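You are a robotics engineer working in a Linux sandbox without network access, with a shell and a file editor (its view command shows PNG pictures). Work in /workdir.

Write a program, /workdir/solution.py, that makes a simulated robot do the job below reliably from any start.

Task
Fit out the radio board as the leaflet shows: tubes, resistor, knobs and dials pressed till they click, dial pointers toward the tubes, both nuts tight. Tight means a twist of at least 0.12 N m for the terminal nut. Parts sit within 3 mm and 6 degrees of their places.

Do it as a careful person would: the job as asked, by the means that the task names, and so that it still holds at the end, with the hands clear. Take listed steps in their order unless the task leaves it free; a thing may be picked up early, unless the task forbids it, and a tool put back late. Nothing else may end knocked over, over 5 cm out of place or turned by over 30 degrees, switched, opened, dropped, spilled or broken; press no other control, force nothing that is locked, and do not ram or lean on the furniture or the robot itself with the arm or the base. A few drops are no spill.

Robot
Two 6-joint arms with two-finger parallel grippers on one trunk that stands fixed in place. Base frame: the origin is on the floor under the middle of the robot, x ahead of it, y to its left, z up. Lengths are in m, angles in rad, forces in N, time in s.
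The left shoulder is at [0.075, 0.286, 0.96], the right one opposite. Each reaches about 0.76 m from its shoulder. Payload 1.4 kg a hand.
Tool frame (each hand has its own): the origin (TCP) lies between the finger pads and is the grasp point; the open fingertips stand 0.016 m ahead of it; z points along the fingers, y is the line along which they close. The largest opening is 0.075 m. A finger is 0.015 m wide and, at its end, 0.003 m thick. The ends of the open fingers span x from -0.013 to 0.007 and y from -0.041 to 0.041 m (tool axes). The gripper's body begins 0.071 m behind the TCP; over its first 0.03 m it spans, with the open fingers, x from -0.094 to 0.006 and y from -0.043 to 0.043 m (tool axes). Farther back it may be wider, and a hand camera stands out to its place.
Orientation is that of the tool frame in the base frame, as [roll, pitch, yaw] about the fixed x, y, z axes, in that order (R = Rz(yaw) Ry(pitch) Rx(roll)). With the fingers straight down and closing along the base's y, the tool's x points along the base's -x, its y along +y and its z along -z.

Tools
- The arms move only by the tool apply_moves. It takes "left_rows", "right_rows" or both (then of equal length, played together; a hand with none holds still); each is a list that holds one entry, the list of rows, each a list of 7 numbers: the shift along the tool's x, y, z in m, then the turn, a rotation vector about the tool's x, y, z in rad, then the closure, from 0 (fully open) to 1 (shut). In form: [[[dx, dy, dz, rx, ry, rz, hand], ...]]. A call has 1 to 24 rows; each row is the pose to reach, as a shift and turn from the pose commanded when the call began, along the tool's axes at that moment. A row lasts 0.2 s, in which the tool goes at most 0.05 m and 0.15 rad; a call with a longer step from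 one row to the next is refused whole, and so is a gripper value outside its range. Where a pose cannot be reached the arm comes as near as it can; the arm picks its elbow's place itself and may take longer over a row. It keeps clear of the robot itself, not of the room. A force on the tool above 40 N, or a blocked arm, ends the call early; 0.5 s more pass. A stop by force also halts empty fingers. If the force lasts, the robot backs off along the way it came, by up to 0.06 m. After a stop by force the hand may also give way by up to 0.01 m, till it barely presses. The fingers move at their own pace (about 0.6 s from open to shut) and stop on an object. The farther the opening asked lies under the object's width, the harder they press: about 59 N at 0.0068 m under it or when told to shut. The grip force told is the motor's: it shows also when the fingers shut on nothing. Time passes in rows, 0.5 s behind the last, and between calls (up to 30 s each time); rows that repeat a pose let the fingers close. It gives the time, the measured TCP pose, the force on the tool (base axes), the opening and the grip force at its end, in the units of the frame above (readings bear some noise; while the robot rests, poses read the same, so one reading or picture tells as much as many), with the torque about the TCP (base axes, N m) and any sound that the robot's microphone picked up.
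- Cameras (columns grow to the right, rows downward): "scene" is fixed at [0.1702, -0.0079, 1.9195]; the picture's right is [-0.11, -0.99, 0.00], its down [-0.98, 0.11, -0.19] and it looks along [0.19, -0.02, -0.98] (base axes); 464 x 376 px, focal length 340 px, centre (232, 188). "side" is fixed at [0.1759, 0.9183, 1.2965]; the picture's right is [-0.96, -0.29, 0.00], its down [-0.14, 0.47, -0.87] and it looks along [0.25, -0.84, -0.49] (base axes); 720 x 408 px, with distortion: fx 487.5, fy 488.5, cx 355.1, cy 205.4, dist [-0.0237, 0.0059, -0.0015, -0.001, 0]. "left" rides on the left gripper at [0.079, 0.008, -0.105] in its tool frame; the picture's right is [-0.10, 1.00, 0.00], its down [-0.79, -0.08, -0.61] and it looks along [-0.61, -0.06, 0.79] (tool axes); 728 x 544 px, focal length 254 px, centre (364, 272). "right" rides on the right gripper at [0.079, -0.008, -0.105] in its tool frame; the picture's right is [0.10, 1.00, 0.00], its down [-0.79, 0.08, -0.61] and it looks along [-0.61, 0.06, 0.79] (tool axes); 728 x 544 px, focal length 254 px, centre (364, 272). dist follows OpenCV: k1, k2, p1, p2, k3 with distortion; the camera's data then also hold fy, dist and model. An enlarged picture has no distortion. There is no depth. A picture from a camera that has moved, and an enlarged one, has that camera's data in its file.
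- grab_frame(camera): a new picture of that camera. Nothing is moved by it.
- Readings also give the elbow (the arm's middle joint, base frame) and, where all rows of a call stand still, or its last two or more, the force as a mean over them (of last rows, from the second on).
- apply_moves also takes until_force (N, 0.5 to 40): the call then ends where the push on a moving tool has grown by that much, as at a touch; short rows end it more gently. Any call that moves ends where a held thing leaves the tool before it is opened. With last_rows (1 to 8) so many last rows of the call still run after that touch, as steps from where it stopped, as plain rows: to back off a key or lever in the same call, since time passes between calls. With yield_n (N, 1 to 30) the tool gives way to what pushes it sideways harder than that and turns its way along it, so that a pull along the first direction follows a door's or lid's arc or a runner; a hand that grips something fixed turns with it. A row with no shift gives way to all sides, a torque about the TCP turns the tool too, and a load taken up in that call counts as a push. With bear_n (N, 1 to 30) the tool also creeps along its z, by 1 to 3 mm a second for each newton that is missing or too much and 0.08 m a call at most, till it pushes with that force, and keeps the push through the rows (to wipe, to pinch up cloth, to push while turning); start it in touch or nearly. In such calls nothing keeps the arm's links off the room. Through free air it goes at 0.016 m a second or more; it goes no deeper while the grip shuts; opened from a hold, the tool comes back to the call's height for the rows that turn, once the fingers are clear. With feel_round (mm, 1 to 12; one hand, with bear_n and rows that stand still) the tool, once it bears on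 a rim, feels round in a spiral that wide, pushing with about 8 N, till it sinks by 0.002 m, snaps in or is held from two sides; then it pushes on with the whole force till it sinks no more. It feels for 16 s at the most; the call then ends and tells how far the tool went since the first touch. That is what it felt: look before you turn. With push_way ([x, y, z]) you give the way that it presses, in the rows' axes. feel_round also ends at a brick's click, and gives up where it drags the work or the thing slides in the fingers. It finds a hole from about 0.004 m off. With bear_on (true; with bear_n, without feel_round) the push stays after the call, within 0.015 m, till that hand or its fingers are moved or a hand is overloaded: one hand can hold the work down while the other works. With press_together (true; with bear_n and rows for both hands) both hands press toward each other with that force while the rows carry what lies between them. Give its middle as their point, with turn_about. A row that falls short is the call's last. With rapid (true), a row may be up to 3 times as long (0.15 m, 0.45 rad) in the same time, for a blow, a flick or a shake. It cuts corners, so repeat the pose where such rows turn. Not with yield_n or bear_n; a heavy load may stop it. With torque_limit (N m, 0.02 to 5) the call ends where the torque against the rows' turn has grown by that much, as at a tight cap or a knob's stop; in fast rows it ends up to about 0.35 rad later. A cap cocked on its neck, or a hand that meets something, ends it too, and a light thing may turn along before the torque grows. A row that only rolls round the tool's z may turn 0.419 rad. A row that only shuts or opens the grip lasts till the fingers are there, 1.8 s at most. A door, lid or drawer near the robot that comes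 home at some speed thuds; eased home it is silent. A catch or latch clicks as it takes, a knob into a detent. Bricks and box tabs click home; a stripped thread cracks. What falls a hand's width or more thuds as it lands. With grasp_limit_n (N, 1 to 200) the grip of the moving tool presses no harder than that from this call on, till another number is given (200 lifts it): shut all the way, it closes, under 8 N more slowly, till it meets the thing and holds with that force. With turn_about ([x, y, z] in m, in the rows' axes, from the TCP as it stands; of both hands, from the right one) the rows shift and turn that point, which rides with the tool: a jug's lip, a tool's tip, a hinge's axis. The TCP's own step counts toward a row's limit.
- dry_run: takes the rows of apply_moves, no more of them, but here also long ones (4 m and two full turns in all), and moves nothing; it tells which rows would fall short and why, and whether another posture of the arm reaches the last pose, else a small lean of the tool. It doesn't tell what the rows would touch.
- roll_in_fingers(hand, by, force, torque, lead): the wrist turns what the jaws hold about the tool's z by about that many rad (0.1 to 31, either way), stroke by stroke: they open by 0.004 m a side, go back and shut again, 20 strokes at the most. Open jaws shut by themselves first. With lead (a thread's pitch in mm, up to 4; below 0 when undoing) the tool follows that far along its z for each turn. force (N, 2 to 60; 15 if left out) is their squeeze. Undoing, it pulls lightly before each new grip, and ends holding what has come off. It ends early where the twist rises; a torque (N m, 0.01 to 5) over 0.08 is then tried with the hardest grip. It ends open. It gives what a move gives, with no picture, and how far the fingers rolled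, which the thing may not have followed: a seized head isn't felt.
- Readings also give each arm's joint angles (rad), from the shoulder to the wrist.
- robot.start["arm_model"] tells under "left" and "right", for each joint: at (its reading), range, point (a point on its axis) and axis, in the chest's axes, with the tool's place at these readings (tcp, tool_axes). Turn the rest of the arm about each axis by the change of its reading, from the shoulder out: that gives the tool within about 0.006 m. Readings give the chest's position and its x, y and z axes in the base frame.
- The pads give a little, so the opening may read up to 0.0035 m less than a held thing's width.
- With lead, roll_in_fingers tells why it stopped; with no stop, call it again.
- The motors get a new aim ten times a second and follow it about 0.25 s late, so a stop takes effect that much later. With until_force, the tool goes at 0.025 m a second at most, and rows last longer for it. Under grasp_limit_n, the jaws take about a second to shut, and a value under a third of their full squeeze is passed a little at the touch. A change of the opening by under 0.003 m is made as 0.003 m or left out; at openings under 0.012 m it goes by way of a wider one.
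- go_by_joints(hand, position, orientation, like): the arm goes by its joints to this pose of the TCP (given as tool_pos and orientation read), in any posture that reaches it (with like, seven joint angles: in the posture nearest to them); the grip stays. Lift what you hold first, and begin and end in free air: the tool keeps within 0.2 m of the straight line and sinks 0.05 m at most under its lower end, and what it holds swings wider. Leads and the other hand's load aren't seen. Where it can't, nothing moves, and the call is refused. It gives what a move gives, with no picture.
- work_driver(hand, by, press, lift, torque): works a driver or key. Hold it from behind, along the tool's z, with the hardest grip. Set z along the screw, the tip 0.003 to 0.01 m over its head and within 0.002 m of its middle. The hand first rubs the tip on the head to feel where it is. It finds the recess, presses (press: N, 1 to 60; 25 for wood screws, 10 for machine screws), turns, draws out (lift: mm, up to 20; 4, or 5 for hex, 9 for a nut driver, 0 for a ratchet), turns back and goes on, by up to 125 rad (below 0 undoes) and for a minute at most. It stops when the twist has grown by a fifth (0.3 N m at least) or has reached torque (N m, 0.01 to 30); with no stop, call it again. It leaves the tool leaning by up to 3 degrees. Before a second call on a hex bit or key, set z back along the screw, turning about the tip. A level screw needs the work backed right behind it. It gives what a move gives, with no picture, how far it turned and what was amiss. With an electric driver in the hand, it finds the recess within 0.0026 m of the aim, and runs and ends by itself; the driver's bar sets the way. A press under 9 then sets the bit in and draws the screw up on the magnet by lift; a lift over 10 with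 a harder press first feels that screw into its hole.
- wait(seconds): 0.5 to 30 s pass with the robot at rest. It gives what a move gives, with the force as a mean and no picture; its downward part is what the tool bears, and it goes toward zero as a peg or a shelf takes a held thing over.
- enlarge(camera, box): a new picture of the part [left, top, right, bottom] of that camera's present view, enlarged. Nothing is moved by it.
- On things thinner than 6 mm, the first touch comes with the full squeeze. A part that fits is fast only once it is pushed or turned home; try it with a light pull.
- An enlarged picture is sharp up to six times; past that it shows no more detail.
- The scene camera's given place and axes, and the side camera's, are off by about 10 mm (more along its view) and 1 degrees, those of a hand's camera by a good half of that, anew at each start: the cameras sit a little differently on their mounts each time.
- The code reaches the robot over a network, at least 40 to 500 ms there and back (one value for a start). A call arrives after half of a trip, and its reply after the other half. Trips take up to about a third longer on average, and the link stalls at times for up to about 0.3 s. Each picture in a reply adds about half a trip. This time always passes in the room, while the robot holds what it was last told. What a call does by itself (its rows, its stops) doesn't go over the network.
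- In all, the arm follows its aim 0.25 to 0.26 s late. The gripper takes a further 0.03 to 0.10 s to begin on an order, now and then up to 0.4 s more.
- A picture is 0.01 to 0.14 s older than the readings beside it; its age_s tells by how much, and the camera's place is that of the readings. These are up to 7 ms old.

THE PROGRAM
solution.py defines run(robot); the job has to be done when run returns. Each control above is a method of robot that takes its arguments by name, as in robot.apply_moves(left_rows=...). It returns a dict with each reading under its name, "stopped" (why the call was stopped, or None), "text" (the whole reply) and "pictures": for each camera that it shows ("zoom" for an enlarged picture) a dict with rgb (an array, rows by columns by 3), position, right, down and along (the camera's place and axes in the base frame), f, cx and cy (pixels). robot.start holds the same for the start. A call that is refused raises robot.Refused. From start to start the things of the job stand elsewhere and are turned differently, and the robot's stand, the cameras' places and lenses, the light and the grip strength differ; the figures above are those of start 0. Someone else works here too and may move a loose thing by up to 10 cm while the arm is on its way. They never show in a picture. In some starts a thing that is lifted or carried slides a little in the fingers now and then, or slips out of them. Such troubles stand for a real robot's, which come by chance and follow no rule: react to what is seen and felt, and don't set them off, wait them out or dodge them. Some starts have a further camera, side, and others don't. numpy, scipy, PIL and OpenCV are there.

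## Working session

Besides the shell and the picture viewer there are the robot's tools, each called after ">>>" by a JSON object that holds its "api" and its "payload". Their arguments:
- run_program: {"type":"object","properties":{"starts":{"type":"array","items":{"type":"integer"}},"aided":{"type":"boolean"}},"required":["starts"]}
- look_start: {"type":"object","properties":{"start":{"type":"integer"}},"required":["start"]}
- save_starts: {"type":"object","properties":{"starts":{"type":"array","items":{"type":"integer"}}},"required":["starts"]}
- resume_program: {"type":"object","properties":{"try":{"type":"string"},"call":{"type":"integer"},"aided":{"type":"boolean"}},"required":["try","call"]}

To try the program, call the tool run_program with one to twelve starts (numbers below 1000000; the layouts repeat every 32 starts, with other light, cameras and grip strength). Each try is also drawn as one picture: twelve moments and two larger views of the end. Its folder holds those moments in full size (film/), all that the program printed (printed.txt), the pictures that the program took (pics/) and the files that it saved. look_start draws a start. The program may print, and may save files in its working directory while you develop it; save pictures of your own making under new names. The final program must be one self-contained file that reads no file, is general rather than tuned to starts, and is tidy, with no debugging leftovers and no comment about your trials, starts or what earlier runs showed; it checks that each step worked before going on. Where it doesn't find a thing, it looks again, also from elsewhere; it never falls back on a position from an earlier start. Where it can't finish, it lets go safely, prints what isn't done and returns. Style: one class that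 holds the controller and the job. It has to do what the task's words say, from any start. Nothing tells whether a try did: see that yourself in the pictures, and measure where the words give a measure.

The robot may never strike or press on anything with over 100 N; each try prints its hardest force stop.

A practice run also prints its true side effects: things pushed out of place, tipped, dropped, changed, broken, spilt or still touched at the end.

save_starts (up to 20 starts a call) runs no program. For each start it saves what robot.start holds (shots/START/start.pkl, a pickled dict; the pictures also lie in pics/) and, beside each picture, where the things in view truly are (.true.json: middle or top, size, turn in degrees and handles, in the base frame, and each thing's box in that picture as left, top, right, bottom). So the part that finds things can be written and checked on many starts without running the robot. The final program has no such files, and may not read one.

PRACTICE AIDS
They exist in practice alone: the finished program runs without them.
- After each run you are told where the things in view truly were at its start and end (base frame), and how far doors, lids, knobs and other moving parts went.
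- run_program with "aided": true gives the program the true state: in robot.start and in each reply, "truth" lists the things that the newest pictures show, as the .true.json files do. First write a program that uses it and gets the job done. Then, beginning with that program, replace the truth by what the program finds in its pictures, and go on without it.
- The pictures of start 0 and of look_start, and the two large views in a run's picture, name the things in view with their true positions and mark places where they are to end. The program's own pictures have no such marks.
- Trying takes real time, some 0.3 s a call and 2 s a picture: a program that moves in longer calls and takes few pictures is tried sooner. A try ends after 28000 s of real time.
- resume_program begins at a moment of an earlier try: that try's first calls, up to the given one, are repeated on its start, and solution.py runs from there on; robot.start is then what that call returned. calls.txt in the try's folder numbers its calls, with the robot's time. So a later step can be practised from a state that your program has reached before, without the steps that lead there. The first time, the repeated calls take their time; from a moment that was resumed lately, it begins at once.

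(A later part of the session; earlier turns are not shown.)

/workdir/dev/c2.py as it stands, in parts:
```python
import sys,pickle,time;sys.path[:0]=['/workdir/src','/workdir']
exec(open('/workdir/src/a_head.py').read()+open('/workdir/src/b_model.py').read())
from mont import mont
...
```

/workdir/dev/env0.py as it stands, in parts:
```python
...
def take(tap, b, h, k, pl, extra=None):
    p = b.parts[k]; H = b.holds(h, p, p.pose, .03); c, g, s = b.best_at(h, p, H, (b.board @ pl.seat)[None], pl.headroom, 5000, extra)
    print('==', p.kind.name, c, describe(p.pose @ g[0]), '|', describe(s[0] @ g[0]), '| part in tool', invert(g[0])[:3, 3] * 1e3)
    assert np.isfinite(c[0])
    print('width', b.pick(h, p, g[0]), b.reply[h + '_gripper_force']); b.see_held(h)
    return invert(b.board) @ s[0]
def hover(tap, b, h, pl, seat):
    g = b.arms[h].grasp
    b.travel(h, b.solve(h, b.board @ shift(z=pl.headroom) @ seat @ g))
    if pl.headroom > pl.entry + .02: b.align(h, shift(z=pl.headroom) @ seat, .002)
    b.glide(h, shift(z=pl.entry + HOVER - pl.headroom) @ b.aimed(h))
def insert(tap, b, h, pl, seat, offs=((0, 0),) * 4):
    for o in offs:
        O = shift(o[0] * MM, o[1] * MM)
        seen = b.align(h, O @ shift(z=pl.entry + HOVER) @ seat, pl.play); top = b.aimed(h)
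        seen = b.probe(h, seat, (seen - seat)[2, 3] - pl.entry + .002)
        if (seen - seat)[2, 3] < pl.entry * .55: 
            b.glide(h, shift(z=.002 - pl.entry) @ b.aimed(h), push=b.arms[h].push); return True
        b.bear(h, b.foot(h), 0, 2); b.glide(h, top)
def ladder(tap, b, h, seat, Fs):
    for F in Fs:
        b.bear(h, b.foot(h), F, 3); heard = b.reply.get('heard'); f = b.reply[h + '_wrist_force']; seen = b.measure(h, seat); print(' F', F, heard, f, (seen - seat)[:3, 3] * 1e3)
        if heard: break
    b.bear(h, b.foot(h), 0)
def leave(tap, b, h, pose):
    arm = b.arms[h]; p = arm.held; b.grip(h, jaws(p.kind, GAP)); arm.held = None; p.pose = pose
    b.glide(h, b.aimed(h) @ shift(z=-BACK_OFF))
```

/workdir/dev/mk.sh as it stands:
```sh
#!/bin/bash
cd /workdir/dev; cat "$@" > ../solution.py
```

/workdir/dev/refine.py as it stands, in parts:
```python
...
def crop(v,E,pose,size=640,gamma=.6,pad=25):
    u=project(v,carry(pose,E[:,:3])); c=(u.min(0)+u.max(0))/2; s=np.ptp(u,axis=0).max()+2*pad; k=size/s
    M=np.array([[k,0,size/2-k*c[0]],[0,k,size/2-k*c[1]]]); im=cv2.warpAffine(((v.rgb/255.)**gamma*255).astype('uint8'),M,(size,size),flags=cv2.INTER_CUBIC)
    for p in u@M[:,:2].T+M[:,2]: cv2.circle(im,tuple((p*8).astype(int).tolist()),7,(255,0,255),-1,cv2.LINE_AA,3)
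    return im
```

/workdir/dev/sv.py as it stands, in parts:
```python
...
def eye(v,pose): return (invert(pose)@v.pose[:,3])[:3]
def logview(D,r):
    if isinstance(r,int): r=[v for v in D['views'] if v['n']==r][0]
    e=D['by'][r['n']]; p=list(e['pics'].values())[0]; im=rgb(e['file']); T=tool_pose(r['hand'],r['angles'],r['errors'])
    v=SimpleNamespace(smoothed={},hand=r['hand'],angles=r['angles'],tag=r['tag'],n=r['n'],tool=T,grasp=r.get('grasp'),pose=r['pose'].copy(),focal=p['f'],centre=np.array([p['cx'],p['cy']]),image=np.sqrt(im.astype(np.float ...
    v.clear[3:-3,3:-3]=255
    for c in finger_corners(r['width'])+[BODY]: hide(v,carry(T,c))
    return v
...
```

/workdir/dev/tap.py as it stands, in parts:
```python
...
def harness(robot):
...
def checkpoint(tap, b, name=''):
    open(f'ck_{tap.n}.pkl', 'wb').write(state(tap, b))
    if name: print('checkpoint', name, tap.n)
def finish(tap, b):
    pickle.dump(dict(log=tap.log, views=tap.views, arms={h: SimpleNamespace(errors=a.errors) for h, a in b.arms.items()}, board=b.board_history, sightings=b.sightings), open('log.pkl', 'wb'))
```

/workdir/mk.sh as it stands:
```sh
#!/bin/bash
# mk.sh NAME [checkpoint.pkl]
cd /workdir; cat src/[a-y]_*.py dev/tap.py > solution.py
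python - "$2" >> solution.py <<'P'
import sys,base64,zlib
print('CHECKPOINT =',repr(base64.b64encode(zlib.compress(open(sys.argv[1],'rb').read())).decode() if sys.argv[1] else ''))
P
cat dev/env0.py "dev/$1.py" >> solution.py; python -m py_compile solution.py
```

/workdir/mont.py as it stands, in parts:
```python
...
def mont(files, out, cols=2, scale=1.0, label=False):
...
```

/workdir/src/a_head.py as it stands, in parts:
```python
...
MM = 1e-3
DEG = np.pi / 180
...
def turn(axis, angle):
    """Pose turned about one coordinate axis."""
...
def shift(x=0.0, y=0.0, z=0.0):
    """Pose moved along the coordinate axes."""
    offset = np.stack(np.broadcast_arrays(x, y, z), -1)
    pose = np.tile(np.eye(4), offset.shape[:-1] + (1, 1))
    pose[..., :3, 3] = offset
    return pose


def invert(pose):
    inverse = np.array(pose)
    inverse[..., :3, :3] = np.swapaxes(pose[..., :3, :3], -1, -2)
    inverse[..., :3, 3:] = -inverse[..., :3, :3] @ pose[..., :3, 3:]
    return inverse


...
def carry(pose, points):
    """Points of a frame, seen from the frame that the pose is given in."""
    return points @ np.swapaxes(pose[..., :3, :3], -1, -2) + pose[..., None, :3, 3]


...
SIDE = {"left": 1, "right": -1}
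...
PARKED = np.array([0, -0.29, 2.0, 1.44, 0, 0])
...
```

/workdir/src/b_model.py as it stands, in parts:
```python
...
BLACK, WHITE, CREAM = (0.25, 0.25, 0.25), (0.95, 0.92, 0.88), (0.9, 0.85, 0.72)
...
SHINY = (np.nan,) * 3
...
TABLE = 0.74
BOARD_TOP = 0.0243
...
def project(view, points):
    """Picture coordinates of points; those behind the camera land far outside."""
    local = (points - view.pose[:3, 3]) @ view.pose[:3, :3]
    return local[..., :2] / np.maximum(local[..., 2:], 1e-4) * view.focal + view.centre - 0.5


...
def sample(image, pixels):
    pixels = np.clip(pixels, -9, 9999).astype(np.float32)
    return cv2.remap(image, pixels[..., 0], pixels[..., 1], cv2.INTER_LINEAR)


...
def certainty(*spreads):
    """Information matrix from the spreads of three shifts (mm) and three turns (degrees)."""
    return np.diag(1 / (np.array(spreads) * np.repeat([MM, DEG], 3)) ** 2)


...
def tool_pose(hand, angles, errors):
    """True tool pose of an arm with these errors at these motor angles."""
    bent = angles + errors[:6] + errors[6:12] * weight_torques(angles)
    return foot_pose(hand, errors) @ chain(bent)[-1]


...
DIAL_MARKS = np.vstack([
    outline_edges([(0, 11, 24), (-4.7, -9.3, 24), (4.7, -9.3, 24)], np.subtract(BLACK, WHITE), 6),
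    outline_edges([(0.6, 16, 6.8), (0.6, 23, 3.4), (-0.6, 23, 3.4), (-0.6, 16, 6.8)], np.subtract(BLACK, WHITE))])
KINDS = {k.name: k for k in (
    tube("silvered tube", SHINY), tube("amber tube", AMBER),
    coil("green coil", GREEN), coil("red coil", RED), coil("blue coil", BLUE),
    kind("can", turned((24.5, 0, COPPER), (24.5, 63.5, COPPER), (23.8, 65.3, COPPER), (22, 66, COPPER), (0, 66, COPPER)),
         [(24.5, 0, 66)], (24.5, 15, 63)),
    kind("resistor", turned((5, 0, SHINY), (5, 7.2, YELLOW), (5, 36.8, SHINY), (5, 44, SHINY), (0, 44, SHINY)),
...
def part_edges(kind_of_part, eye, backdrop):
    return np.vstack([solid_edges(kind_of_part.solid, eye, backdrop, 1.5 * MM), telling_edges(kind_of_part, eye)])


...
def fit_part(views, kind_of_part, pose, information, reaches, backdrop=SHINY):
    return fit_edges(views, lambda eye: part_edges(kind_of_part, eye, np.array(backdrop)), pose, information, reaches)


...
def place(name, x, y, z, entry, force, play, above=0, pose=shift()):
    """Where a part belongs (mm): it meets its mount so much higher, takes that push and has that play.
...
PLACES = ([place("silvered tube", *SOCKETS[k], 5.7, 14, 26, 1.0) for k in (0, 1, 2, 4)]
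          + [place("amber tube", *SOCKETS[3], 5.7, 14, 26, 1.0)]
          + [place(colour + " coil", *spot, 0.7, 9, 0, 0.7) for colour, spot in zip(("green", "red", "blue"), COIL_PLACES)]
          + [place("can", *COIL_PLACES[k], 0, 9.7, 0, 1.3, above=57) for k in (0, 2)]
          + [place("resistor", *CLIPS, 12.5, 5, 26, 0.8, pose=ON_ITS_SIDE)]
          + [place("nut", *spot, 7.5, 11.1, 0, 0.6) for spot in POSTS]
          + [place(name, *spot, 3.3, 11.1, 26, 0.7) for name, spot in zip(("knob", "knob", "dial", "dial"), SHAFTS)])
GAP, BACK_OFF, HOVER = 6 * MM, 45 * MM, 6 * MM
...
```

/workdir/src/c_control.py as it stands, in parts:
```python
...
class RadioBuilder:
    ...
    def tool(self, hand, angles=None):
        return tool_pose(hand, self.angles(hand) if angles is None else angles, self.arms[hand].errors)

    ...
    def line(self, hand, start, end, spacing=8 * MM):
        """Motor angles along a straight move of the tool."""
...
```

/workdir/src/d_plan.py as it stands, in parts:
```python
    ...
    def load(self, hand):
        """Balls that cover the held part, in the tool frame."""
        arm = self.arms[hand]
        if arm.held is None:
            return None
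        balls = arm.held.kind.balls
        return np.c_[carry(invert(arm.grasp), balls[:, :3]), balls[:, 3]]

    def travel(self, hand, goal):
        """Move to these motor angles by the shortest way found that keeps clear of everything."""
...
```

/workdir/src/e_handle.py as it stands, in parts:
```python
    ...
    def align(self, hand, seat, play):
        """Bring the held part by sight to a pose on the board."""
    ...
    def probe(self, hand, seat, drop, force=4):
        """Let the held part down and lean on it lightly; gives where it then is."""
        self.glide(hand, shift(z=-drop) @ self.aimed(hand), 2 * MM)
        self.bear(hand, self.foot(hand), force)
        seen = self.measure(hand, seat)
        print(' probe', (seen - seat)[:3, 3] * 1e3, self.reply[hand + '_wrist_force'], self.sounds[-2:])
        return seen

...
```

>>> {"api": "resume_program", "payload": {"try": "019_start0", "call": 87}}

```text
start 0: the program ran to its end; ended at 369 s after 113 calls; force stops 0; side effects: none; picture: runs/020_start0/film.png
truly, at the start (base frame, m): radio board middle [0.435, -0.05, 0.762], turned -90.0 degrees; green coil middle [0.608, -0.25, 0.768], turned -116.0 degrees; red coil middle [0.596, -0.031, 0.768], turned 5.0 degrees; blue coil middle [0.399, -0.43, 0.768], turned -20.0 degrees; copper shield can middle [0.334, 0.409, 0.773], turned -88.0 degrees; copper shield can middle [0.39, 0.277, 0.773], turned -152.0 degrees; silvered amplifier tube middle [0.594, 0.052, 0.758], turned -160.0 degrees; silvered amplifier tube middle [0.3, 0.214, 0.758], turned -92.0 degrees; silvered amplifier tube middle [0.46, 0.475, 0.758], turned 54.0 degrees; amber detector tube middle [0.666, 0.358, 0.758], turned 30.0 degrees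; silvered amplifier tube middle [0.262, 0.037, 0.758], turned -97.0 degrees; tuning dial middle [0.605, -0.143, 0.752], turned 125.0 degrees; tuning dial middle [0.413, -0.508, 0.752], turned 104.0 degrees; rheostat knob middle [0.67, -0.329, 0.75], turned -115.0 degrees; rheostat knob middle [0.29, -0.475, 0.75], turned -32.0 degrees; terminal nut middle [0.725, -0.327, 0.746], turned -146.0 degrees
truly, at the end (base frame, m): radio board middle [0.435, -0.05, 0.762], turned -90.0 degrees; green coil middle [0.435, 0.055, 0.794], turned -91.0 degrees; red coil middle [0.596, -0.031, 0.768], turned 5.0 degrees; blue coil middle [0.399, -0.43, 0.768], turned -20.0 degrees; copper shield can middle [0.334, 0.409, 0.773], turned -88.0 degrees; copper shield can middle [0.39, 0.277, 0.773], turned -152.0 degrees; silvered amplifier tube middle [0.594, 0.052, 0.758], turned -160.0 degrees; silvered amplifier tube middle [0.3, 0.214, 0.758], turned -92.0 degrees; silvered amplifier tube middle [0.499, 0.09, 0.815], turned 73.0 degrees; amber detector tube middle [0.666, 0.358, 0.758], turned 30.0 degrees; silvered amplifier tube middle [0.262, 0.037, 0.758], turned -97.0 degrees; tuning dial middle [0.373, -0.1, 0.78], turned -88.0 degrees; tuning dial middle [0.413, -0.508, 0.752], turned 104.0 degrees; rheostat knob middle [0.67, -0.329, 0.75], turned -115.0 degrees; rheostat knob middle [0.365, -0.163, 0.778], turned 137.0 degrees; terminal nut middle [0.725, -0.327, 0.746], turned -146.0 degrees
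49  3.69] [-1.0, -0.1, 0.4] [None, None]
 held [-0.   -0.12 -0.07  0.03  0.01 -0.  ] 0.78
  board [ 0.4  -1.25 -1.37 -0.05 -0.09 -0.02] 0.81 145
 F 7 None [-0.2, 0.1, 10.0] [ 0.67 -0.12  1.35]
 held [-0.05  0.21  0.12  0.27 -0.01  0.  ] 0.81
  board [ 0.6  -1.68 -2.04 -0.12 -0.2   0.05] 0.83 150
 F 10 None [0.4, 0.6, 13.1] [0.71 0.12 1.25]
 held [ 0.04 -0.01 -0.04  0.16  0.   -0.  ] 0.78
  board [ 1.14 -1.53 -2.66 -0.22 -0.27 -0.02] 0.79 148
 F 14 snap [-1.2, -1.0, 15.7] [ 1.15 -0.6   0.7 ]
checkpoint knob 163
== dial [0.74] lean 26 toward -26, cam side 26, closing tilt 0 | lean 26 toward 119, cam side 26, closing tilt 0 | part in tool [ 6.68  0.   22.94]
 see [ 4.33  1.45  0.78  0.21 -0.08 -0.15] 0.76
  miss [ 2.84  0.04 28.53]
 see [-2.85  0.77  0.07  0.11 -0.02 -0.37] 0.76
  miss [-0.94 -4.   16.15]
 see [ 0.18 -0.03  0.71  0.22  0.37 -0.91] 0.71
  miss [ 0.65 -0.44  1.34]
 see [ 0.15  0.37 -0.47  0.07  0.09 -0.18] 0.68
  miss [-0.45  0.45 -1.8 ]
width 0.0288 59.3
  spin -5.093967611357938e-13 3.9739031570819225
 held [ 0.4  -0.28 -0.15 -0.54  0.4   0.03] 0.73
  spin -5.088885408811051e-13 2.586366604110747
 held [-0.    0.02 -0.06  0.15 -0.02 -0.  ] 0.75
  board [-0.98 -1.98 -0.44 -0.12 -0.01  0.13] 0.81 136
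 align [ 2.14  0.34 -1.02] [-0.14  0.1   0.2 ]
  spin -5.089153836000357e-13 3.1712586003766057
 held [-0.04  0.04  0.05 -0.03  0.21  0.  ] 0.73
  board [-0.84 -2.37 -0.51 -0.21 -0.06  0.15] 0.81 158
 align [-0.16 -0.06 -0.73] [ 0.08 -0.09 -0.38]
  spin -5.088721368648886e-13 2.528884624840159
 held [ 0.01 -0.16 -0.23  0.13 -0.66  0.09] 0.69
  board [-0.07 -2.27 -0.83 -0.24 -0.16  0.06] 0.83 152
 probe [ 0.17 -0.49  3.15] [-0.4, 1.4, 0.3] [None, None]
  spin -5.089516825987164e-13 2.5923846306990876
 held [0.06 0.07 0.07 0.05 0.12 0.1 ] 0.68
  board [ 0.24 -2.23 -1.84 -0.24 -0.24 -0.04] 0.81 118
 F 7 None [2.3, -0.2, 9.2] [ 0.17 -0.13  1.47]
  spin -5.088621098083028e-13 3.4522358544988174
 held [ 0.05  0.04  0.05  0.01 -0.11  0.15] 0.69
  board [ 0.72 -1.62 -1.91 -0.13 -0.26 -0.02] 0.83 119
 F 10 None [-2.7, -1.1, 10.5] [0.01 0.02 1.4 ]
  spin -5.08869444460534e-13 3.4193514803677107
 held [ 0.    0.03 -0.    0.03  0.06  0.07] 0.7
  board [ 0.95 -1.78 -2.74 -0.07 -0.38  0.02] 0.82 118
 F 14 None [0.6, -0.5, 15.1] [0.04 0.17 1.31]
  spin -5.089217215533668e-13 2.538497044687473
 held [-0.06  0.01  0.01  0.1   0.16  0.01] 0.71
  board [ 1.44 -1.9  -3.18 -0.12 -0.46  0.02] 0.85 110
 F 18 snap [-0.3, 0.5, 18.7] [-0.02 -0.05  0.43]
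checkpoint dial 198
```

```bash
cd /workdir; grep -v "^  board\|^ held" runs/020_start0/printed.txt | cut -c1-150 | head -70; ls runs/020_start0
```

```text
== green coil [0.06] lean 40 toward 36, cam side 40, closing tilt 0 | lean 40 toward 62, cam side 40, closing tilt 0 | part in tool [21.81 -0.   38.98
 see [ 2.11 -3.46  3.64  0.71  0.21 -1.77] 0.77
  miss [ 1.54  3.35 25.66]
 see [-2.05 -1.48 -0.48  0.01  0.08 -0.14] 0.74
  miss [ 0.82  2.64 16.56]
 see [-0.33  0.33 -0.01 -0.11 -0.1   1.04] 0.74
  miss [-0.3  -1.75 -0.03]
width 0.0288 58.8
  spin 1.2763682677070224e-13 10.776692613257321
  spin 1.2722747960315475e-13 6.9705342447232335
 align [ 2.47 -0.27 -2.82] [0.65 0.32 0.12]
  spin 1.2722317762668142e-13 4.228037087897043
 align [ 1.73  0.41 -0.73] [ 0.04 -0.17  0.14]
  spin 1.2722261064513308e-13 2.1862438765975547
 align [-0.16 -0.2   0.43] [-0.17 -0.15  0.  ]
  spin 1.2723419619741776e-13 4.116353619298723
 probe [-2.22  0.98 10.15] [3.1, 3.3, 3.6] [None, None]
  spin 3.0000000000001363 3.1532814248752308
 align [-0.99 -1.69 -0.24] [ 0.35 -0.14 -3.36]
  spin 1.272200752929694e-13 3.469058953833475
 align [0.47 1.07 0.95] [-0.51 -0.1   0.43]
  spin 1.2722317072594268e-13 4.764320320864067
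 align [ 0.15 -0.54  1.12] [ 0.15 -0.18  0.01]
  spin 87.00000000000041 1.4571136871152128
 probe [ 1.95 -0.89  1.7 ] [-1.8, -1.7, 3.8] [None, None]
  spin 87.00000000000043 0.3120066416455556
 F 8 None [-5.0, -4.3, 10.8] [ 0.64 -0.03  1.39]
  spin 42.000000000000284 0.04498347248429102
 F 14 None [0.1, 0.3, 15.8] [ 2.42 -2.64 -2.64]
checkpoint coil 127
== knob [1.18] lean 26 toward -99, cam side 26, closing tilt 0 | lean 26 toward 70, cam side 26, closing tilt 0 | part in tool [ 6.95  0.   21.03]
 see [-2.68 -1.91  2.46  0.13  0.07 -0.  ] 0.67
  miss [-5.53 -0.83 28.12]
 see [-0.96 -1.19  0.32  0.14 -0.08 -0.09] 0.68
  miss [-3.3   0.51 15.28]
 see [-0.35 -0.57 -0.33  0.   -0.11 -0.13] 0.68
  miss [-1.77  0.9   1.08]
 see [ 0.4  -0.16  0.11 -0.01 -0.02 -0.03] 0.75
  miss [ 1.49 -1.67 -0.54]
width 0.0238 59.1
 align [ 1.7  -2.22 -2.  ] [-0.42  0.61  0.  ]
 align [0.06 1.32 1.82] [-0.03 -0.12 -0.  ]
 align [-0.16 -0.2   0.83] [-0.03  0.03  0.  ]
 probe [ 1.14 -0.49  3.69] [-1.0, -0.1, 0.4] [None, None]
 F 7 None [-0.2, 0.1, 10.0] [ 0.67 -0.12  1.35]
 F 10 None [0.4, 0.6, 13.1] [0.71 0.12 1.25]
 F 14 snap [-1.2, -1.0, 15.7] [ 1.15 -0.6   0.7 ]
checkpoint knob 163
== dial [0.74] lean 26 toward -26, cam side 26, closing tilt 0 | lean 26 toward 119, cam side 26, closing tilt 0 | part in tool [ 6.68  0.   22.94]
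 see [ 4.33  1.45  0.78  0.21 -0.08 -0.15] 0.76
  miss [ 2.84  0.04 28.53]
 see [-2.85  0.77  0.07  0.11 -0.02 -0.37] 0.76
  miss [-0.94 -4.   16.15]
 see [ 0.18 -0.03  0.71  0.22  0.37 -0.91] 0.71
  miss [ 0.65 -0.44  1.34]
 see [ 0.15  0.37 -0.47  0.07  0.09 -0.18] 0.68
  miss [-0.45  0.45 -1.8 ]
width 0.0288 59.3
  spin -5.093967611357938e-13 3.9739031570819225
  spin -5.088885408811051e-13 2.586366604110747
 align [ 2.14  0.34 -1.02] [-0.14  0.1   0.2 ]
  spin -5.089153836000357e-13 3.1712586003766057
 align [-0.16 -0.06 -0.73] [ 0.08 -0.09 -0.38]
  spin -5.088721368648886e-13 2.528884624840159
 probe [ 0.17 -0.49  3.15] [-0.4, 1.4, 0.3] [None, None]
  spin -5.089516825987164e-13 2.5923846306990876
 F 7 None [2.3, -0.2, 9.2] [ 0.17 -0.13  1.47]
  spin -5.088621098083028e-13 3.4522358544988174
 F 10 None [-2.7, -1.1, 10.5] [0.01 0.02 1.4 ]
  spin -5.08869444460534e-13 3.4193514803677107
calls.txt
ck_127.pkl
ck_163.pkl
ck_198.pkl
film
film.png
log.pkl
pics
printed.txt
solution.py
```

```bash
cd /workdir; cat >> dev/refine.py <<'E'
def next_grasp(D,n):
    return [r for r in D['views'] if r['n']>n and r['hand']==[q for q in D['views'] if q['n']==n][0]['hand']][0]['grasp']
def held_crop(D,n,K,size=480,pad=40):
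    v=logview(D,n); P=v.tool@invert(next_grasp(D,n)); return crop(v,part_edges(K,eye(v,P),np.array(SHINY)),P,size,pad=pad)
E
cat > tmp/q.py <<'E'
exec(open('dev/refine.py').read())
D=load('020_start0'); N=[r['n'] for r in D['views']]; print(N)
K=KINDS['green coil']
ims=[held_crop(D,n,K) for n in N[6:8]+N[11:13]]
ims+=[held_crop(D,n,KINDS['knob']) for n in (N[21],N[23])]+[held_crop(D,n,KINDS['dial']) for n in (N[-8],N[-6],N[-2])]
mont(ims,'tmp/m.png',3)
E
python tmp/q.py
```

```text
[90, 92, 94, 97, 101, 103, 105, 108, 112, 114, 116, 119, 122, 124, 131, 133, 135, 137, 141, 146, 148, 150, 153, 156, 158, 160, 166, 168, 170, 172, 176, 181, 183, 186, 189, 191, 193, 195]
```

View /workdir/tmp/m.png

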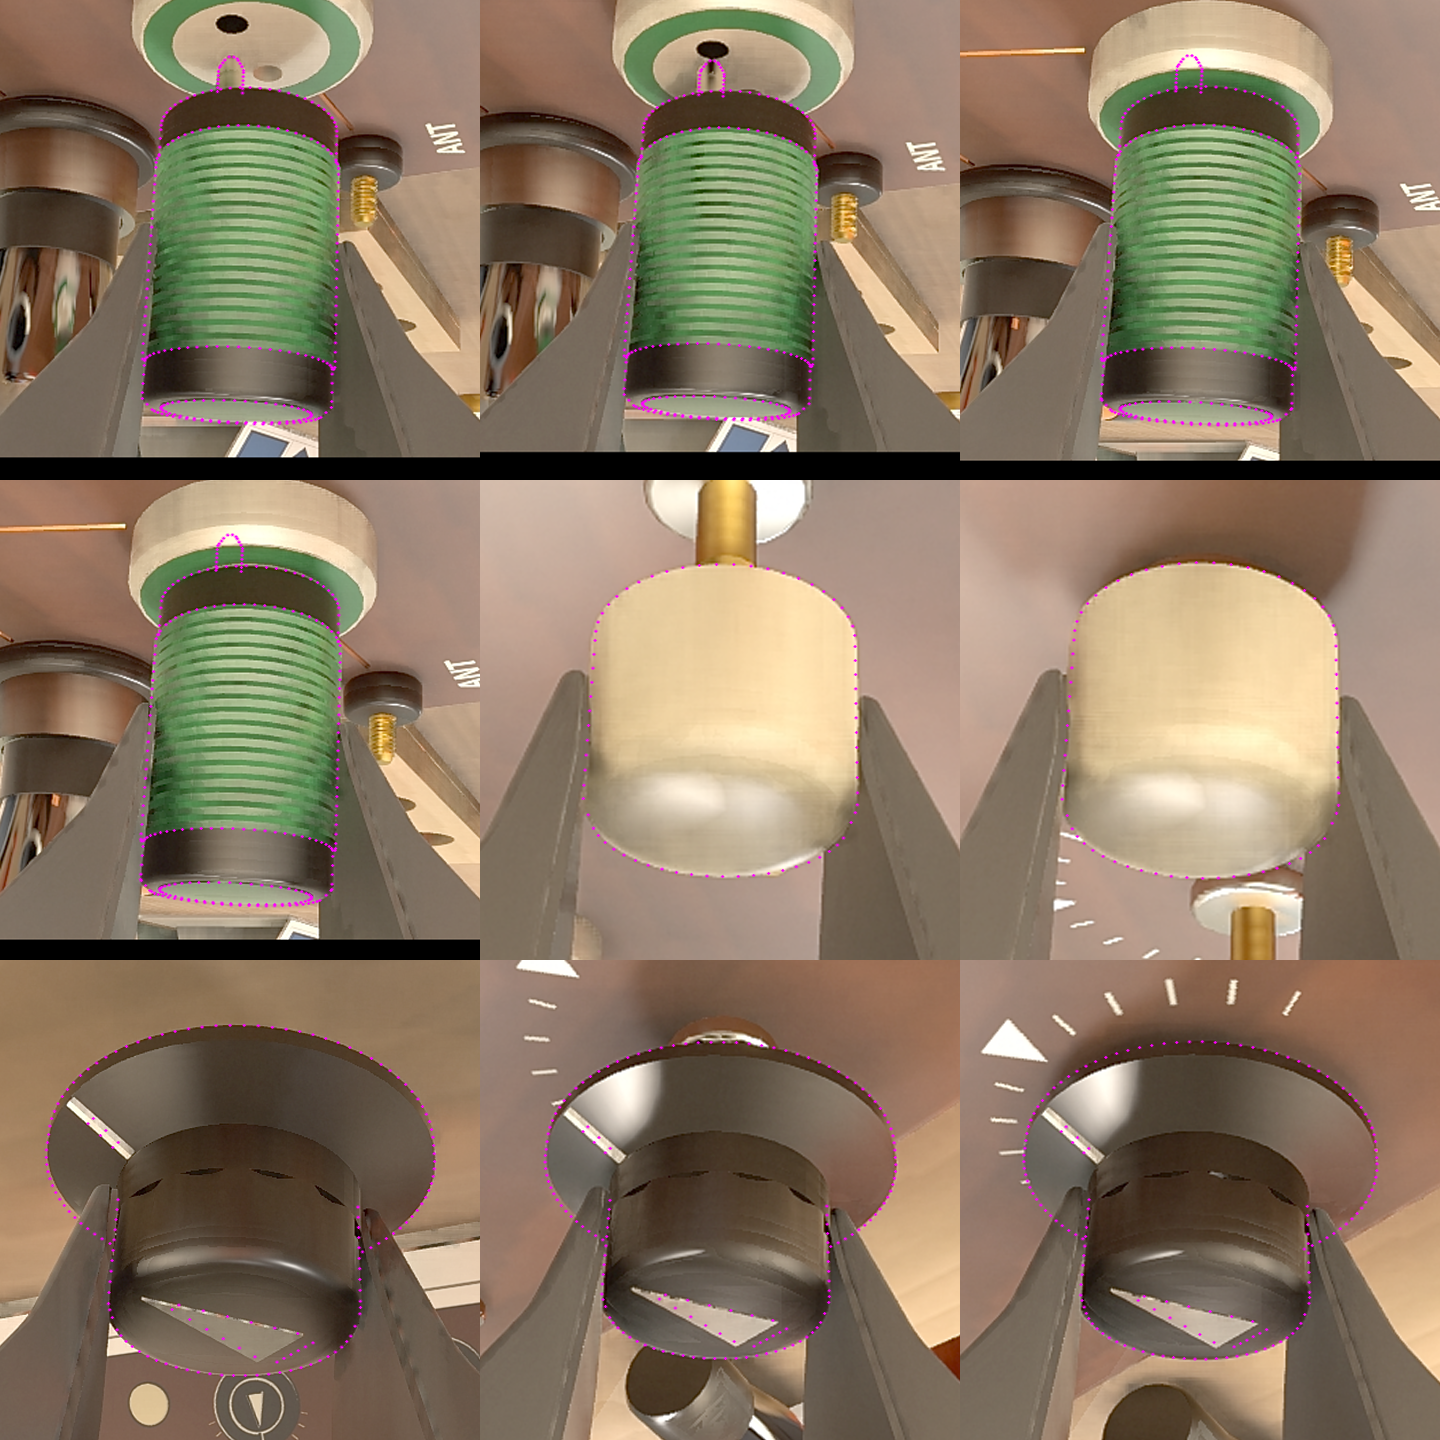

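```bash
cd /workdir; cat > tmp/q.py <<'E'
exec(open('dev/refine.py').read())
D=load('020_start0'); x,y,yaw=D['board'][-1]; B=shift(x,y,TABLE+BOARD_TOP)@turn(Z,yaw)
def ang(r,hand):
    q, mirror = r[hand + "_joint angles"], -SIDE[hand]
    return np.array([mirror * q[0], q[1], q[3], q[4], mirror * (q[5] - np.pi / 2), mirror * q[6]])
er=D['arms']['right'].errors
for a,b_,n0 in ((104,108,105),(115,122,116),(149,156,150),(182,189,183)):
    g=next_grasp(D,n0); p0=None
    for n in range(a,b_):
        r=D['by'][n]['reply']
        if 'right_tool_pos' in r:
            q=ang(r,'right'); P=invert(B)@tool_pose('right',q,er)@invert(g)
            if p0 is None: p0,q0=P,q
            print(n,(P-p0)[:3,3]*1e3,(q-q0)/DEG,r['right_wrist_force'],len(D['by'][n]['kw']['right_rows'][0]))
v=logview(D,176); P=v.tool@invert(next_grasp(D,176))
u,w=np.meshgrid(np.arange(-16,16,.05),np.arange(16,-16,-.05))
ims=[]
for n in (176,183,166):
    v=logview(D,n); P=v.tool@invert(next_grasp(D,n)) if n>170 else fit_part([v],KINDS['dial'],shift(.605,-.143,TABLE)@turn(Z,125*DEG),certainty(5,5,3,.5,.5,3),(7,4,2,1,.6)).pose
    im=sample(v.rgb,project(v,carry(P,np.stack([u,w,0*u+24],-1)*MM))); im=((im/255.)**.6*255).astype('uint8')
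    for k in range(-15,16,5): cv2.line(im,(int((k+16)*20),0),(int((k+16)*20),640),(0,255,255)); cv2.line(im,(0,int((k+16)*20)),(640,int((k+16)*20)),(0,255,255))
    ims.append(im)
mont(ims,'tmp/m.png',3,.7)
E
python tmp/q.py
```

```text
104 [0. 0. 0.] [0. 0. 0. 0. 0. 0.] [1.7, 0.7, 1.4] 7
106 [-1.75  0.39 -5.29] [ 0.11  0.63  0.57 -1.66  0.    0.11] [0.4, 0.3, 2.0] 5
107 [ 0.34  1.49 -6.68] [-0.06  0.69  0.8  -1.89  0.17  0.  ] [3.1, 3.3, 3.6] 4
115 [0. 0. 0.] [0. 0. 0. 0. 0. 0.] [0.3, -0.4, 1.2] 7
117 [ 0.25  0.02 -9.16] [ 0.11  1.09  0.46 -1.43  0.34  0.11] [0.3, -0.5, 0.6] 5
118 [  2.49  -1.67 -16.08] [ 0.23  1.72  0.86 -1.89  0.8   0.23] [-1.8, -1.7, 3.8] 4
120 [  1.79   0.3  -15.96] [ 0.11  1.83  0.86 -2.41  0.74  0.29] [-4.6, -3.5, 7.0] 1
121 [  3.39   0.3  -17.26] [-0.06  1.83  1.2  -2.69  0.63  0.23] [-5.0, -4.3, 10.8] 3
149 [0. 0. 0.] [0. 0. 0. 0. 0. 0.] [3.5, 0.7, 1.5] 7
151 [ 0.4  -0.82 -7.74] [ 0.    1.2   0.63 -1.66  0.    0.  ] [-0.7, 0.1, 3.2] 5
152 [  1.53  -1.7  -14.6 ] [ 0.23  2.29  1.03 -2.81  0.57 -0.23] [-1.0, -0.1, 0.4] 4
154 [  1.46  -1.79 -17.52] [ 0.23  2.81  1.2  -3.5   0.57  0.  ] [-1.9, -1.8, 8.7] 2
155 [  2.08  -1.65 -17.81] [ 0.11  2.81  1.32 -3.67  0.57  0.06] [-0.2, 0.1, 10.0] 3
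182 [0. 0. 0.] [0. 0. 0. 0. 0. 0.] [-1.5, -1.0, -0.1] 7
184 [-0.79  1.67 -5.05] [ 0.    0.74  0.11 -1.09  0.    0.11] [0.4, -1.1, 0.1] 4
185 [  1.1    0.47 -12.39] [ 0.11  1.55  0.69 -2.12  0.52  0.17] [-0.4, 1.4, 0.3] 4
187 [  1.98   1.19 -14.84] [-0.11  1.89  0.8  -2.58  0.4   0.29] [4.5, 2.4, 5.1] 2
188 [  1.5    1.41 -15.7 ] [ 0.    1.95  0.92 -2.92  0.52  0.4 ] [2.3, -0.2, 9.2] 3
```

View /workdir/tmp/m.png

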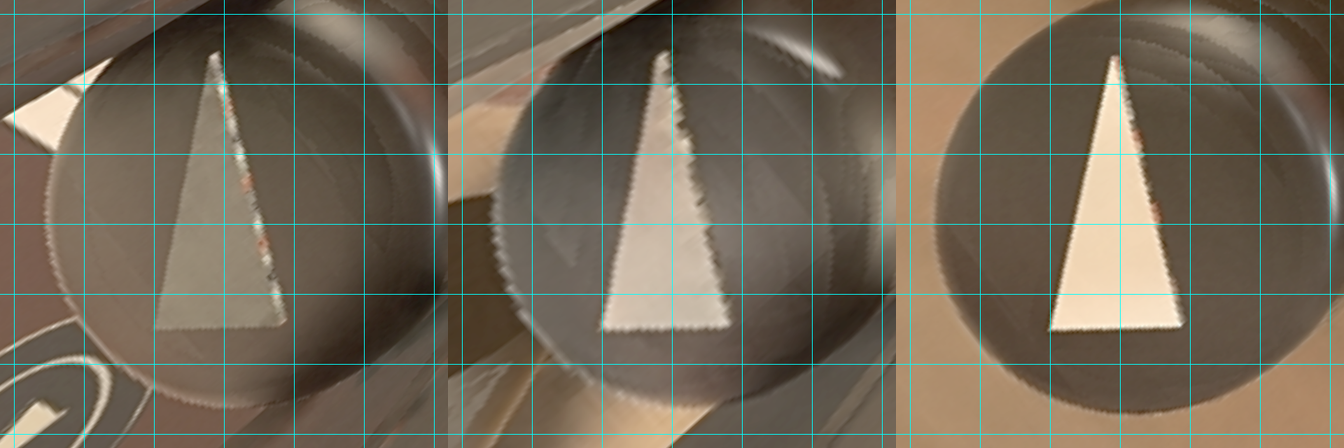

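```bash
cd /workdir; python - <<'E'
s=open('src/b_model.py').read()
s=s.replace("[(0, 11, 24), (-4.7, -9.3, 24), (4.7, -9.3, 24)], np.subtract(BLACK, WHITE), 6)","[(0, 13, 24.3), (-4.7, -7.2, 24.3), (4.7, -7.2, 24.3)], np.subtract(BLACK, WHITE), 10)")
s=s.replace('*spot, 0.7, 9, 0, 0.7)','*spot, 1.2, 8.7, 0, 0.7)').replace("place(name, *spot, 3.3, 11.1, 26, 0.7)","place(name, *spot, 3.8, 10.6, 26, 0.7)")
open('src/b_model.py','w').write(s)
E
cat > dev/x7.py <<'E'
def run(robot):
    tap, b = harness(robot)
    try:
        b.travel('right', PARKED)
        h = 'left'; pl = PLACES[8]
        seat = take(tap, b, h, 9, pl); hover(tap, b, h, pl, seat)
        if insert(tap, b, h, pl, seat): ladder(tap, b, h, seat, (6,))
        leave(tap, b, h, b.board @ seat); b.travel(h, PARKED); checkpoint(tap, b, 'can')
        h = 'right'; pl = PLACES[10]
        seat = take(tap, b, h, 16, pl); hover(tap, b, h, pl, seat)
        insert(tap, b, h, pl, seat, ((0, 0),)); checkpoint(tap, b, 'resistor in')
        ladder(tap, b, h, seat, (7, 10, 14, 18, 24))
        leave(tap, b, h, b.board @ seat); checkpoint(tap, b, 'resistor')
        pl = PLACES[12]
        seat = take(tap, b, h, 14, pl); hover(tap, b, h, pl, seat)
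        b.align(h, shift(z=pl.entry + HOVER) @ seat, pl.play); checkpoint(tap, b, 'nut over')
        b.probe(h, seat, HOVER + .002)
    finally: finish(tap, b)
E
./mk.sh x7 runs/020_start0/ck_198.pkl
```

```text
(no output)
```

>>> {"api": "resume_program", "payload": {"try": "020_start0", "call": 198}}

```text
start 0: the program ran to its end; ended at 506 s after 86 calls; force stops 0; side effects: radio nut0 is still touched; picture: runs/021_start0/film.png
truly, at the start (base frame, m): radio board middle [0.435, -0.05, 0.762], turned -90.0 degrees; green coil middle [0.608, -0.25, 0.768], turned -116.0 degrees; red coil middle [0.596, -0.031, 0.768], turned 5.0 degrees; blue coil middle [0.399, -0.43, 0.768], turned -20.0 degrees; copper shield can middle [0.334, 0.409, 0.773], turned -88.0 degrees; copper shield can middle [0.39, 0.277, 0.773], turned -152.0 degrees; silvered amplifier tube middle [0.594, 0.052, 0.758], turned -160.0 degrees; silvered amplifier tube middle [0.3, 0.214, 0.758], turned -92.0 degrees; silvered amplifier tube middle [0.46, 0.475, 0.758], turned 54.0 degrees; amber detector tube middle [0.666, 0.358, 0.758], turned 30.0 degrees; silvered amplifier tube middle [0.262, 0.037, 0.758], turned -97.0 degrees; tuning dial middle [0.605, -0.143, 0.752], turned 125.0 degrees; tuning dial middle [0.413, -0.508, 0.752], turned 104.0 degrees; rheostat knob middle [0.67, -0.329, 0.75], turned -115.0 degrees; rheostat knob middle [0.29, -0.475, 0.75], turned -32.0 degrees; terminal nut middle [0.725, -0.327, 0.746], turned -146.0 degrees
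truly, at the end (base frame, m): radio board middle [0.435, -0.05, 0.762], turned -90.0 degrees; green coil middle [0.435, 0.055, 0.794], turned -91.0 degrees; red coil middle [0.596, -0.031, 0.768], turned 5.0 degrees; blue coil middle [0.399, -0.43, 0.768], turned -20.0 degrees; copper shield can middle [0.334, 0.409, 0.773], turned -88.0 degrees; copper shield can middle [0.433, 0.055, 0.797], turned -178.0 degrees; silvered amplifier tube middle [0.594, 0.052, 0.758], turned -160.0 degrees; silvered amplifier tube middle [0.3, 0.214, 0.758], turned -92.0 degrees; silvered amplifier tube middle [0.499, 0.09, 0.815], turned 73.0 degrees; amber detector tube middle [0.666, 0.358, 0.758], turned 30.0 degrees; silvered amplifier tube middle [0.262, 0.037, 0.758], turned -97.0 degrees; tuning dial middle [0.373, -0.1, 0.78], turned -88.0 degrees; tuning dial middle [0.413, -0.508, 0.752], turned 104.0 degrees; rheostat knob middle [0.67, -0.329, 0.75], turned -115.0 degrees; rheostat knob middle [0.365, -0.163, 0.778], turned 137.0 degrees; terminal nut middle [0.369, 0.118, 0.785], turned -84.0 degrees
closing tilt -0 | lean 6 toward 146, cam side -3, closing tilt -5 | part in tool [20.04  0.   15.36]
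 see [-1.42  1.38 -0.11  4.97  1.   -0.  ] 0.8
  miss [ 0.99 -1.32 28.48]
 see [-0.78 -0.29 -0.31 -0.04  0.46 -0.  ] 0.78
  miss [-0.05 -0.09 14.49]
 see [-0.81  0.69 -0.7  -0.27  0.24 -0.01] 0.79
  miss [-0.41  0.77 -1.02]
width 0.0088 59.0
 held [ 0.36  0.23 -0.58 -0.   -0.27 -0.  ] 0.67
 held [-0.03  0.05 -0.03  0.58 -0.05  0.  ] 0.66
  board [ 0.15 -1.7   0.07  0.31 -0.07  0.1 ] 0.67 98
 align [-1.22 -0.26 -1.47] [-0.77 -0.21 -0.  ]
 held [ 0.06  0.09  0.01  0.16 -0.19  0.  ] 0.64
  board [ 0.68 -1.2  -0.47  0.31 -0.06  0.09] 0.65 98
 align [-0.78 -0.49  1.27] [ 0.19  0.13 -0.  ]
 held [ 0.29 -0.    0.14 -0.02 -0.21 -0.  ] 0.66
  board [ 0.39 -1.16 -0.11  0.35 -0.11  0.13] 0.66 96
 align [ 0.64  0.33 -0.79] [ 0.08  0.13 -0.  ]
 held [-0.07  0.06  0.    0.12  0.17 -0.  ] 0.63
  board [ 1.08 -1.41 -0.37  0.31 -0.05  0.09] 0.63 92
 probe [ 2.17 -0.41  0.6 ] [-6.2, -0.1, 3.7] [None, None]
checkpoint resistor in 252
 held [-0.01  0.03  0.13  0.06  0.44 -0.  ] 0.66
  board [ 1.09 -1.17 -0.95  0.34 -0.02  0.15] 0.62 90
 F 7 None [1.1, -0.9, 8.1] [ 2.28 -0.39  0.21]
 held [-0.03  0.04  0.15 -0.04  0.62  0.  ] 0.65
  board [ 1.65 -1.51 -1.06  0.34 -0.03  0.15] 0.63 92
 F 10 None [1.2, -1.1, 11.3] [ 2.5  -0.38 -0.27]
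 held [-0.35 -0.02 -0.18  0.03  0.28 -0.  ] 0.61
  board [ 2.24 -1.38 -1.76  0.36 -0.01  0.09] 0.63 92
 F 14 snap [-0.5, 0.5, 14.4] [ 1.99 -0.36  0.38]
checkpoint resistor 261
== nut [1.68] lean 43 toward 1, cam side 43, closing tilt 0 | lean 43 toward 64, cam side 43, closing tilt 0 | part in tool [ 8.62  0.   19.57]
 see [-2.09  0.27  3.39 -0.    0.17 -0.  ] 0.5
  miss [-0.53 -0.9  26.82]
 see [-0.56  2.33  0.09 -0.07  0.05  0.05] 0.31
  miss [ 0.69  1.4  15.36]
 see [-1.03 -0.3   0.86 -0.07 -0.05  0.08] 0.32
  miss [ 1.14 -0.95 -1.7 ]
 see [-0.43 -0.84 -0.43 -0.01 -0.05  0.04] 0.27
  miss [-2.61 -0.98 -2.01]
width 0.0215 59.2
 held [ 1.08 -0.02  0.6  -0.18  0.72  0.  ] 0.67
 held [ 0.29  0.13 -0.05 -0.01 -0.1  -0.  ] 0.73
  board [-0.17 -2.85  0.69  0.01  0.14 -0.16] 0.65 43
 align [ 2.48 -0.02 -4.09] [ 0.13 -0.55  0.  ]
 held [ 0.12 -0.05 -0.04 -0.11 -0.06 -0.  ] 0.7
  board [-0.29 -2.54  0.68  0.01  0.12 -0.06] 0.62 40
 align [ 0.09 -0.06 -0.56] [-0.27 -0.12 -0.  ]
checkpoint nut over 281
 held [-0.11  0.11 -0.04  0.19  0.51 -0.  ] 0.71
  board [ 0.46 -3.6  -0.11 -0.05 -0.02 -0.14] 0.67 50
 probe [-0.07 -0.08  5.76] [0.4, 1.3, 3.1] [None, None]
```

```bash
cd /workdir; grep -v "^  board" runs/021_start0/printed.txt | cut -c1-150 | head -90
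```

```text
== can [0.13] lean 33 toward 57, cam side 33, closing tilt 0 | lean 33 toward 31, cam side 33, closing tilt 0 | part in tool [29.06 -0.   56.83]
 see [-3.77  6.23 -1.8   0.15  0.1   0.  ] 0.59
  miss [-1.99  5.49 31.55]
 see [ 0.84  2.72 -1.21 -0.38  0.03  0.2 ] 0.59
  miss [-2.11 -0.12 17.16]
 see [-0.16 -0.61  1.04 -0.2   0.18 -0.07] 0.61
  miss [-0.53 -2.79 -2.98]
 see [-0.02 -1.78 -0.14 -0.2   0.06  0.16] 0.62
  miss [0.96 0.89 0.12]
width 0.0478 58.9
 held [-0.63 -0.5   0.6  -0.42  0.55  0.  ] 0.63
 held [ 1.01  1.02 -1.44  0.22 -0.49  0.  ] 0.54
 align [ 0.55 -3.24 -5.18] [-0.35 -0.09 -0.  ]
 held [ 0.1   0.22 -0.15  0.38 -0.21  0.  ] 0.56
 align [-0.28  0.7  -1.98] [-0.62 -0.21 -0.  ]
 held [-1.13 -1.23  1.69 -0.11  0.34  0.  ] 0.54
 align [0.89 0.54 2.09] [-0.2  -0.12 -0.  ]
 held [ 0.15  0.2  -0.26 -0.27  0.12  0.  ] 0.57
 probe [-1.26  0.09  0.28] [-3.5, 4.6, -0.5] [None, None]
 held [-0.13 -0.16  0.16 -0.23  0.17  0.  ] 0.56
 F 6 None [-3.4, 3.4, 3.9] [-1.13 -0.01 -2.29]
checkpoint can 230
== resistor [1.77] lean 3 toward 168, cam side -3, closing tilt -0 | lean 6 toward 146, cam side -3, closing tilt -5 | part in tool [20.04  0.   15.36
 see [-1.42  1.38 -0.11  4.97  1.   -0.  ] 0.8
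  miss [ 0.99 -1.32 28.48]
 see [-0.78 -0.29 -0.31 -0.04  0.46 -0.  ] 0.78
  miss [-0.05 -0.09 14.49]
 see [-0.81  0.69 -0.7  -0.27  0.24 -0.01] 0.79
  miss [-0.41  0.77 -1.02]
width 0.0088 59.0
 held [ 0.36  0.23 -0.58 -0.   -0.27 -0.  ] 0.67
 held [-0.03  0.05 -0.03  0.58 -0.05  0.  ] 0.66
 align [-1.22 -0.26 -1.47] [-0.77 -0.21 -0.  ]
 held [ 0.06  0.09  0.01  0.16 -0.19  0.  ] 0.64
 align [-0.78 -0.49  1.27] [ 0.19  0.13 -0.  ]
 held [ 0.29 -0.    0.14 -0.02 -0.21 -0.  ] 0.66
 align [ 0.64  0.33 -0.79] [ 0.08  0.13 -0.  ]
 held [-0.07  0.06  0.    0.12  0.17 -0.  ] 0.63
 probe [ 2.17 -0.41  0.6 ] [-6.2, -0.1, 3.7] [None, None]
checkpoint resistor in 252
 held [-0.01  0.03  0.13  0.06  0.44 -0.  ] 0.66
 F 7 None [1.1, -0.9, 8.1] [ 2.28 -0.39  0.21]
 held [-0.03  0.04  0.15 -0.04  0.62  0.  ] 0.65
 F 10 None [1.2, -1.1, 11.3] [ 2.5  -0.38 -0.27]
 held [-0.35 -0.02 -0.18  0.03  0.28 -0.  ] 0.61
 F 14 snap [-0.5, 0.5, 14.4] [ 1.99 -0.36  0.38]
checkpoint resistor 261
== nut [1.68] lean 43 toward 1, cam side 43, closing tilt 0 | lean 43 toward 64, cam side 43, closing tilt 0 | part in tool [ 8.62  0.   19.57]
 see [-2.09  0.27  3.39 -0.    0.17 -0.  ] 0.5
  miss [-0.53 -0.9  26.82]
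 see [-0.56  2.33  0.09 -0.07  0.05  0.05] 0.31
  miss [ 0.69  1.4  15.36]
 see [-1.03 -0.3   0.86 -0.07 -0.05  0.08] 0.32
  miss [ 1.14 -0.95 -1.7 ]
 see [-0.43 -0.84 -0.43 -0.01 -0.05  0.04] 0.27
  miss [-2.61 -0.98 -2.01]
width 0.0215 59.2
 held [ 1.08 -0.02  0.6  -0.18  0.72  0.  ] 0.67
 held [ 0.29  0.13 -0.05 -0.01 -0.1  -0.  ] 0.73
 align [ 2.48 -0.02 -4.09] [ 0.13 -0.55  0.  ]
 held [ 0.12 -0.05 -0.04 -0.11 -0.06 -0.  ] 0.7
 align [ 0.09 -0.06 -0.56] [-0.27 -0.12 -0.  ]
checkpoint nut over 281
 held [-0.11  0.11 -0.04  0.19  0.51 -0.  ] 0.71
 probe [-0.07 -0.08  5.76] [0.4, 1.3, 3.1] [None, None]
```

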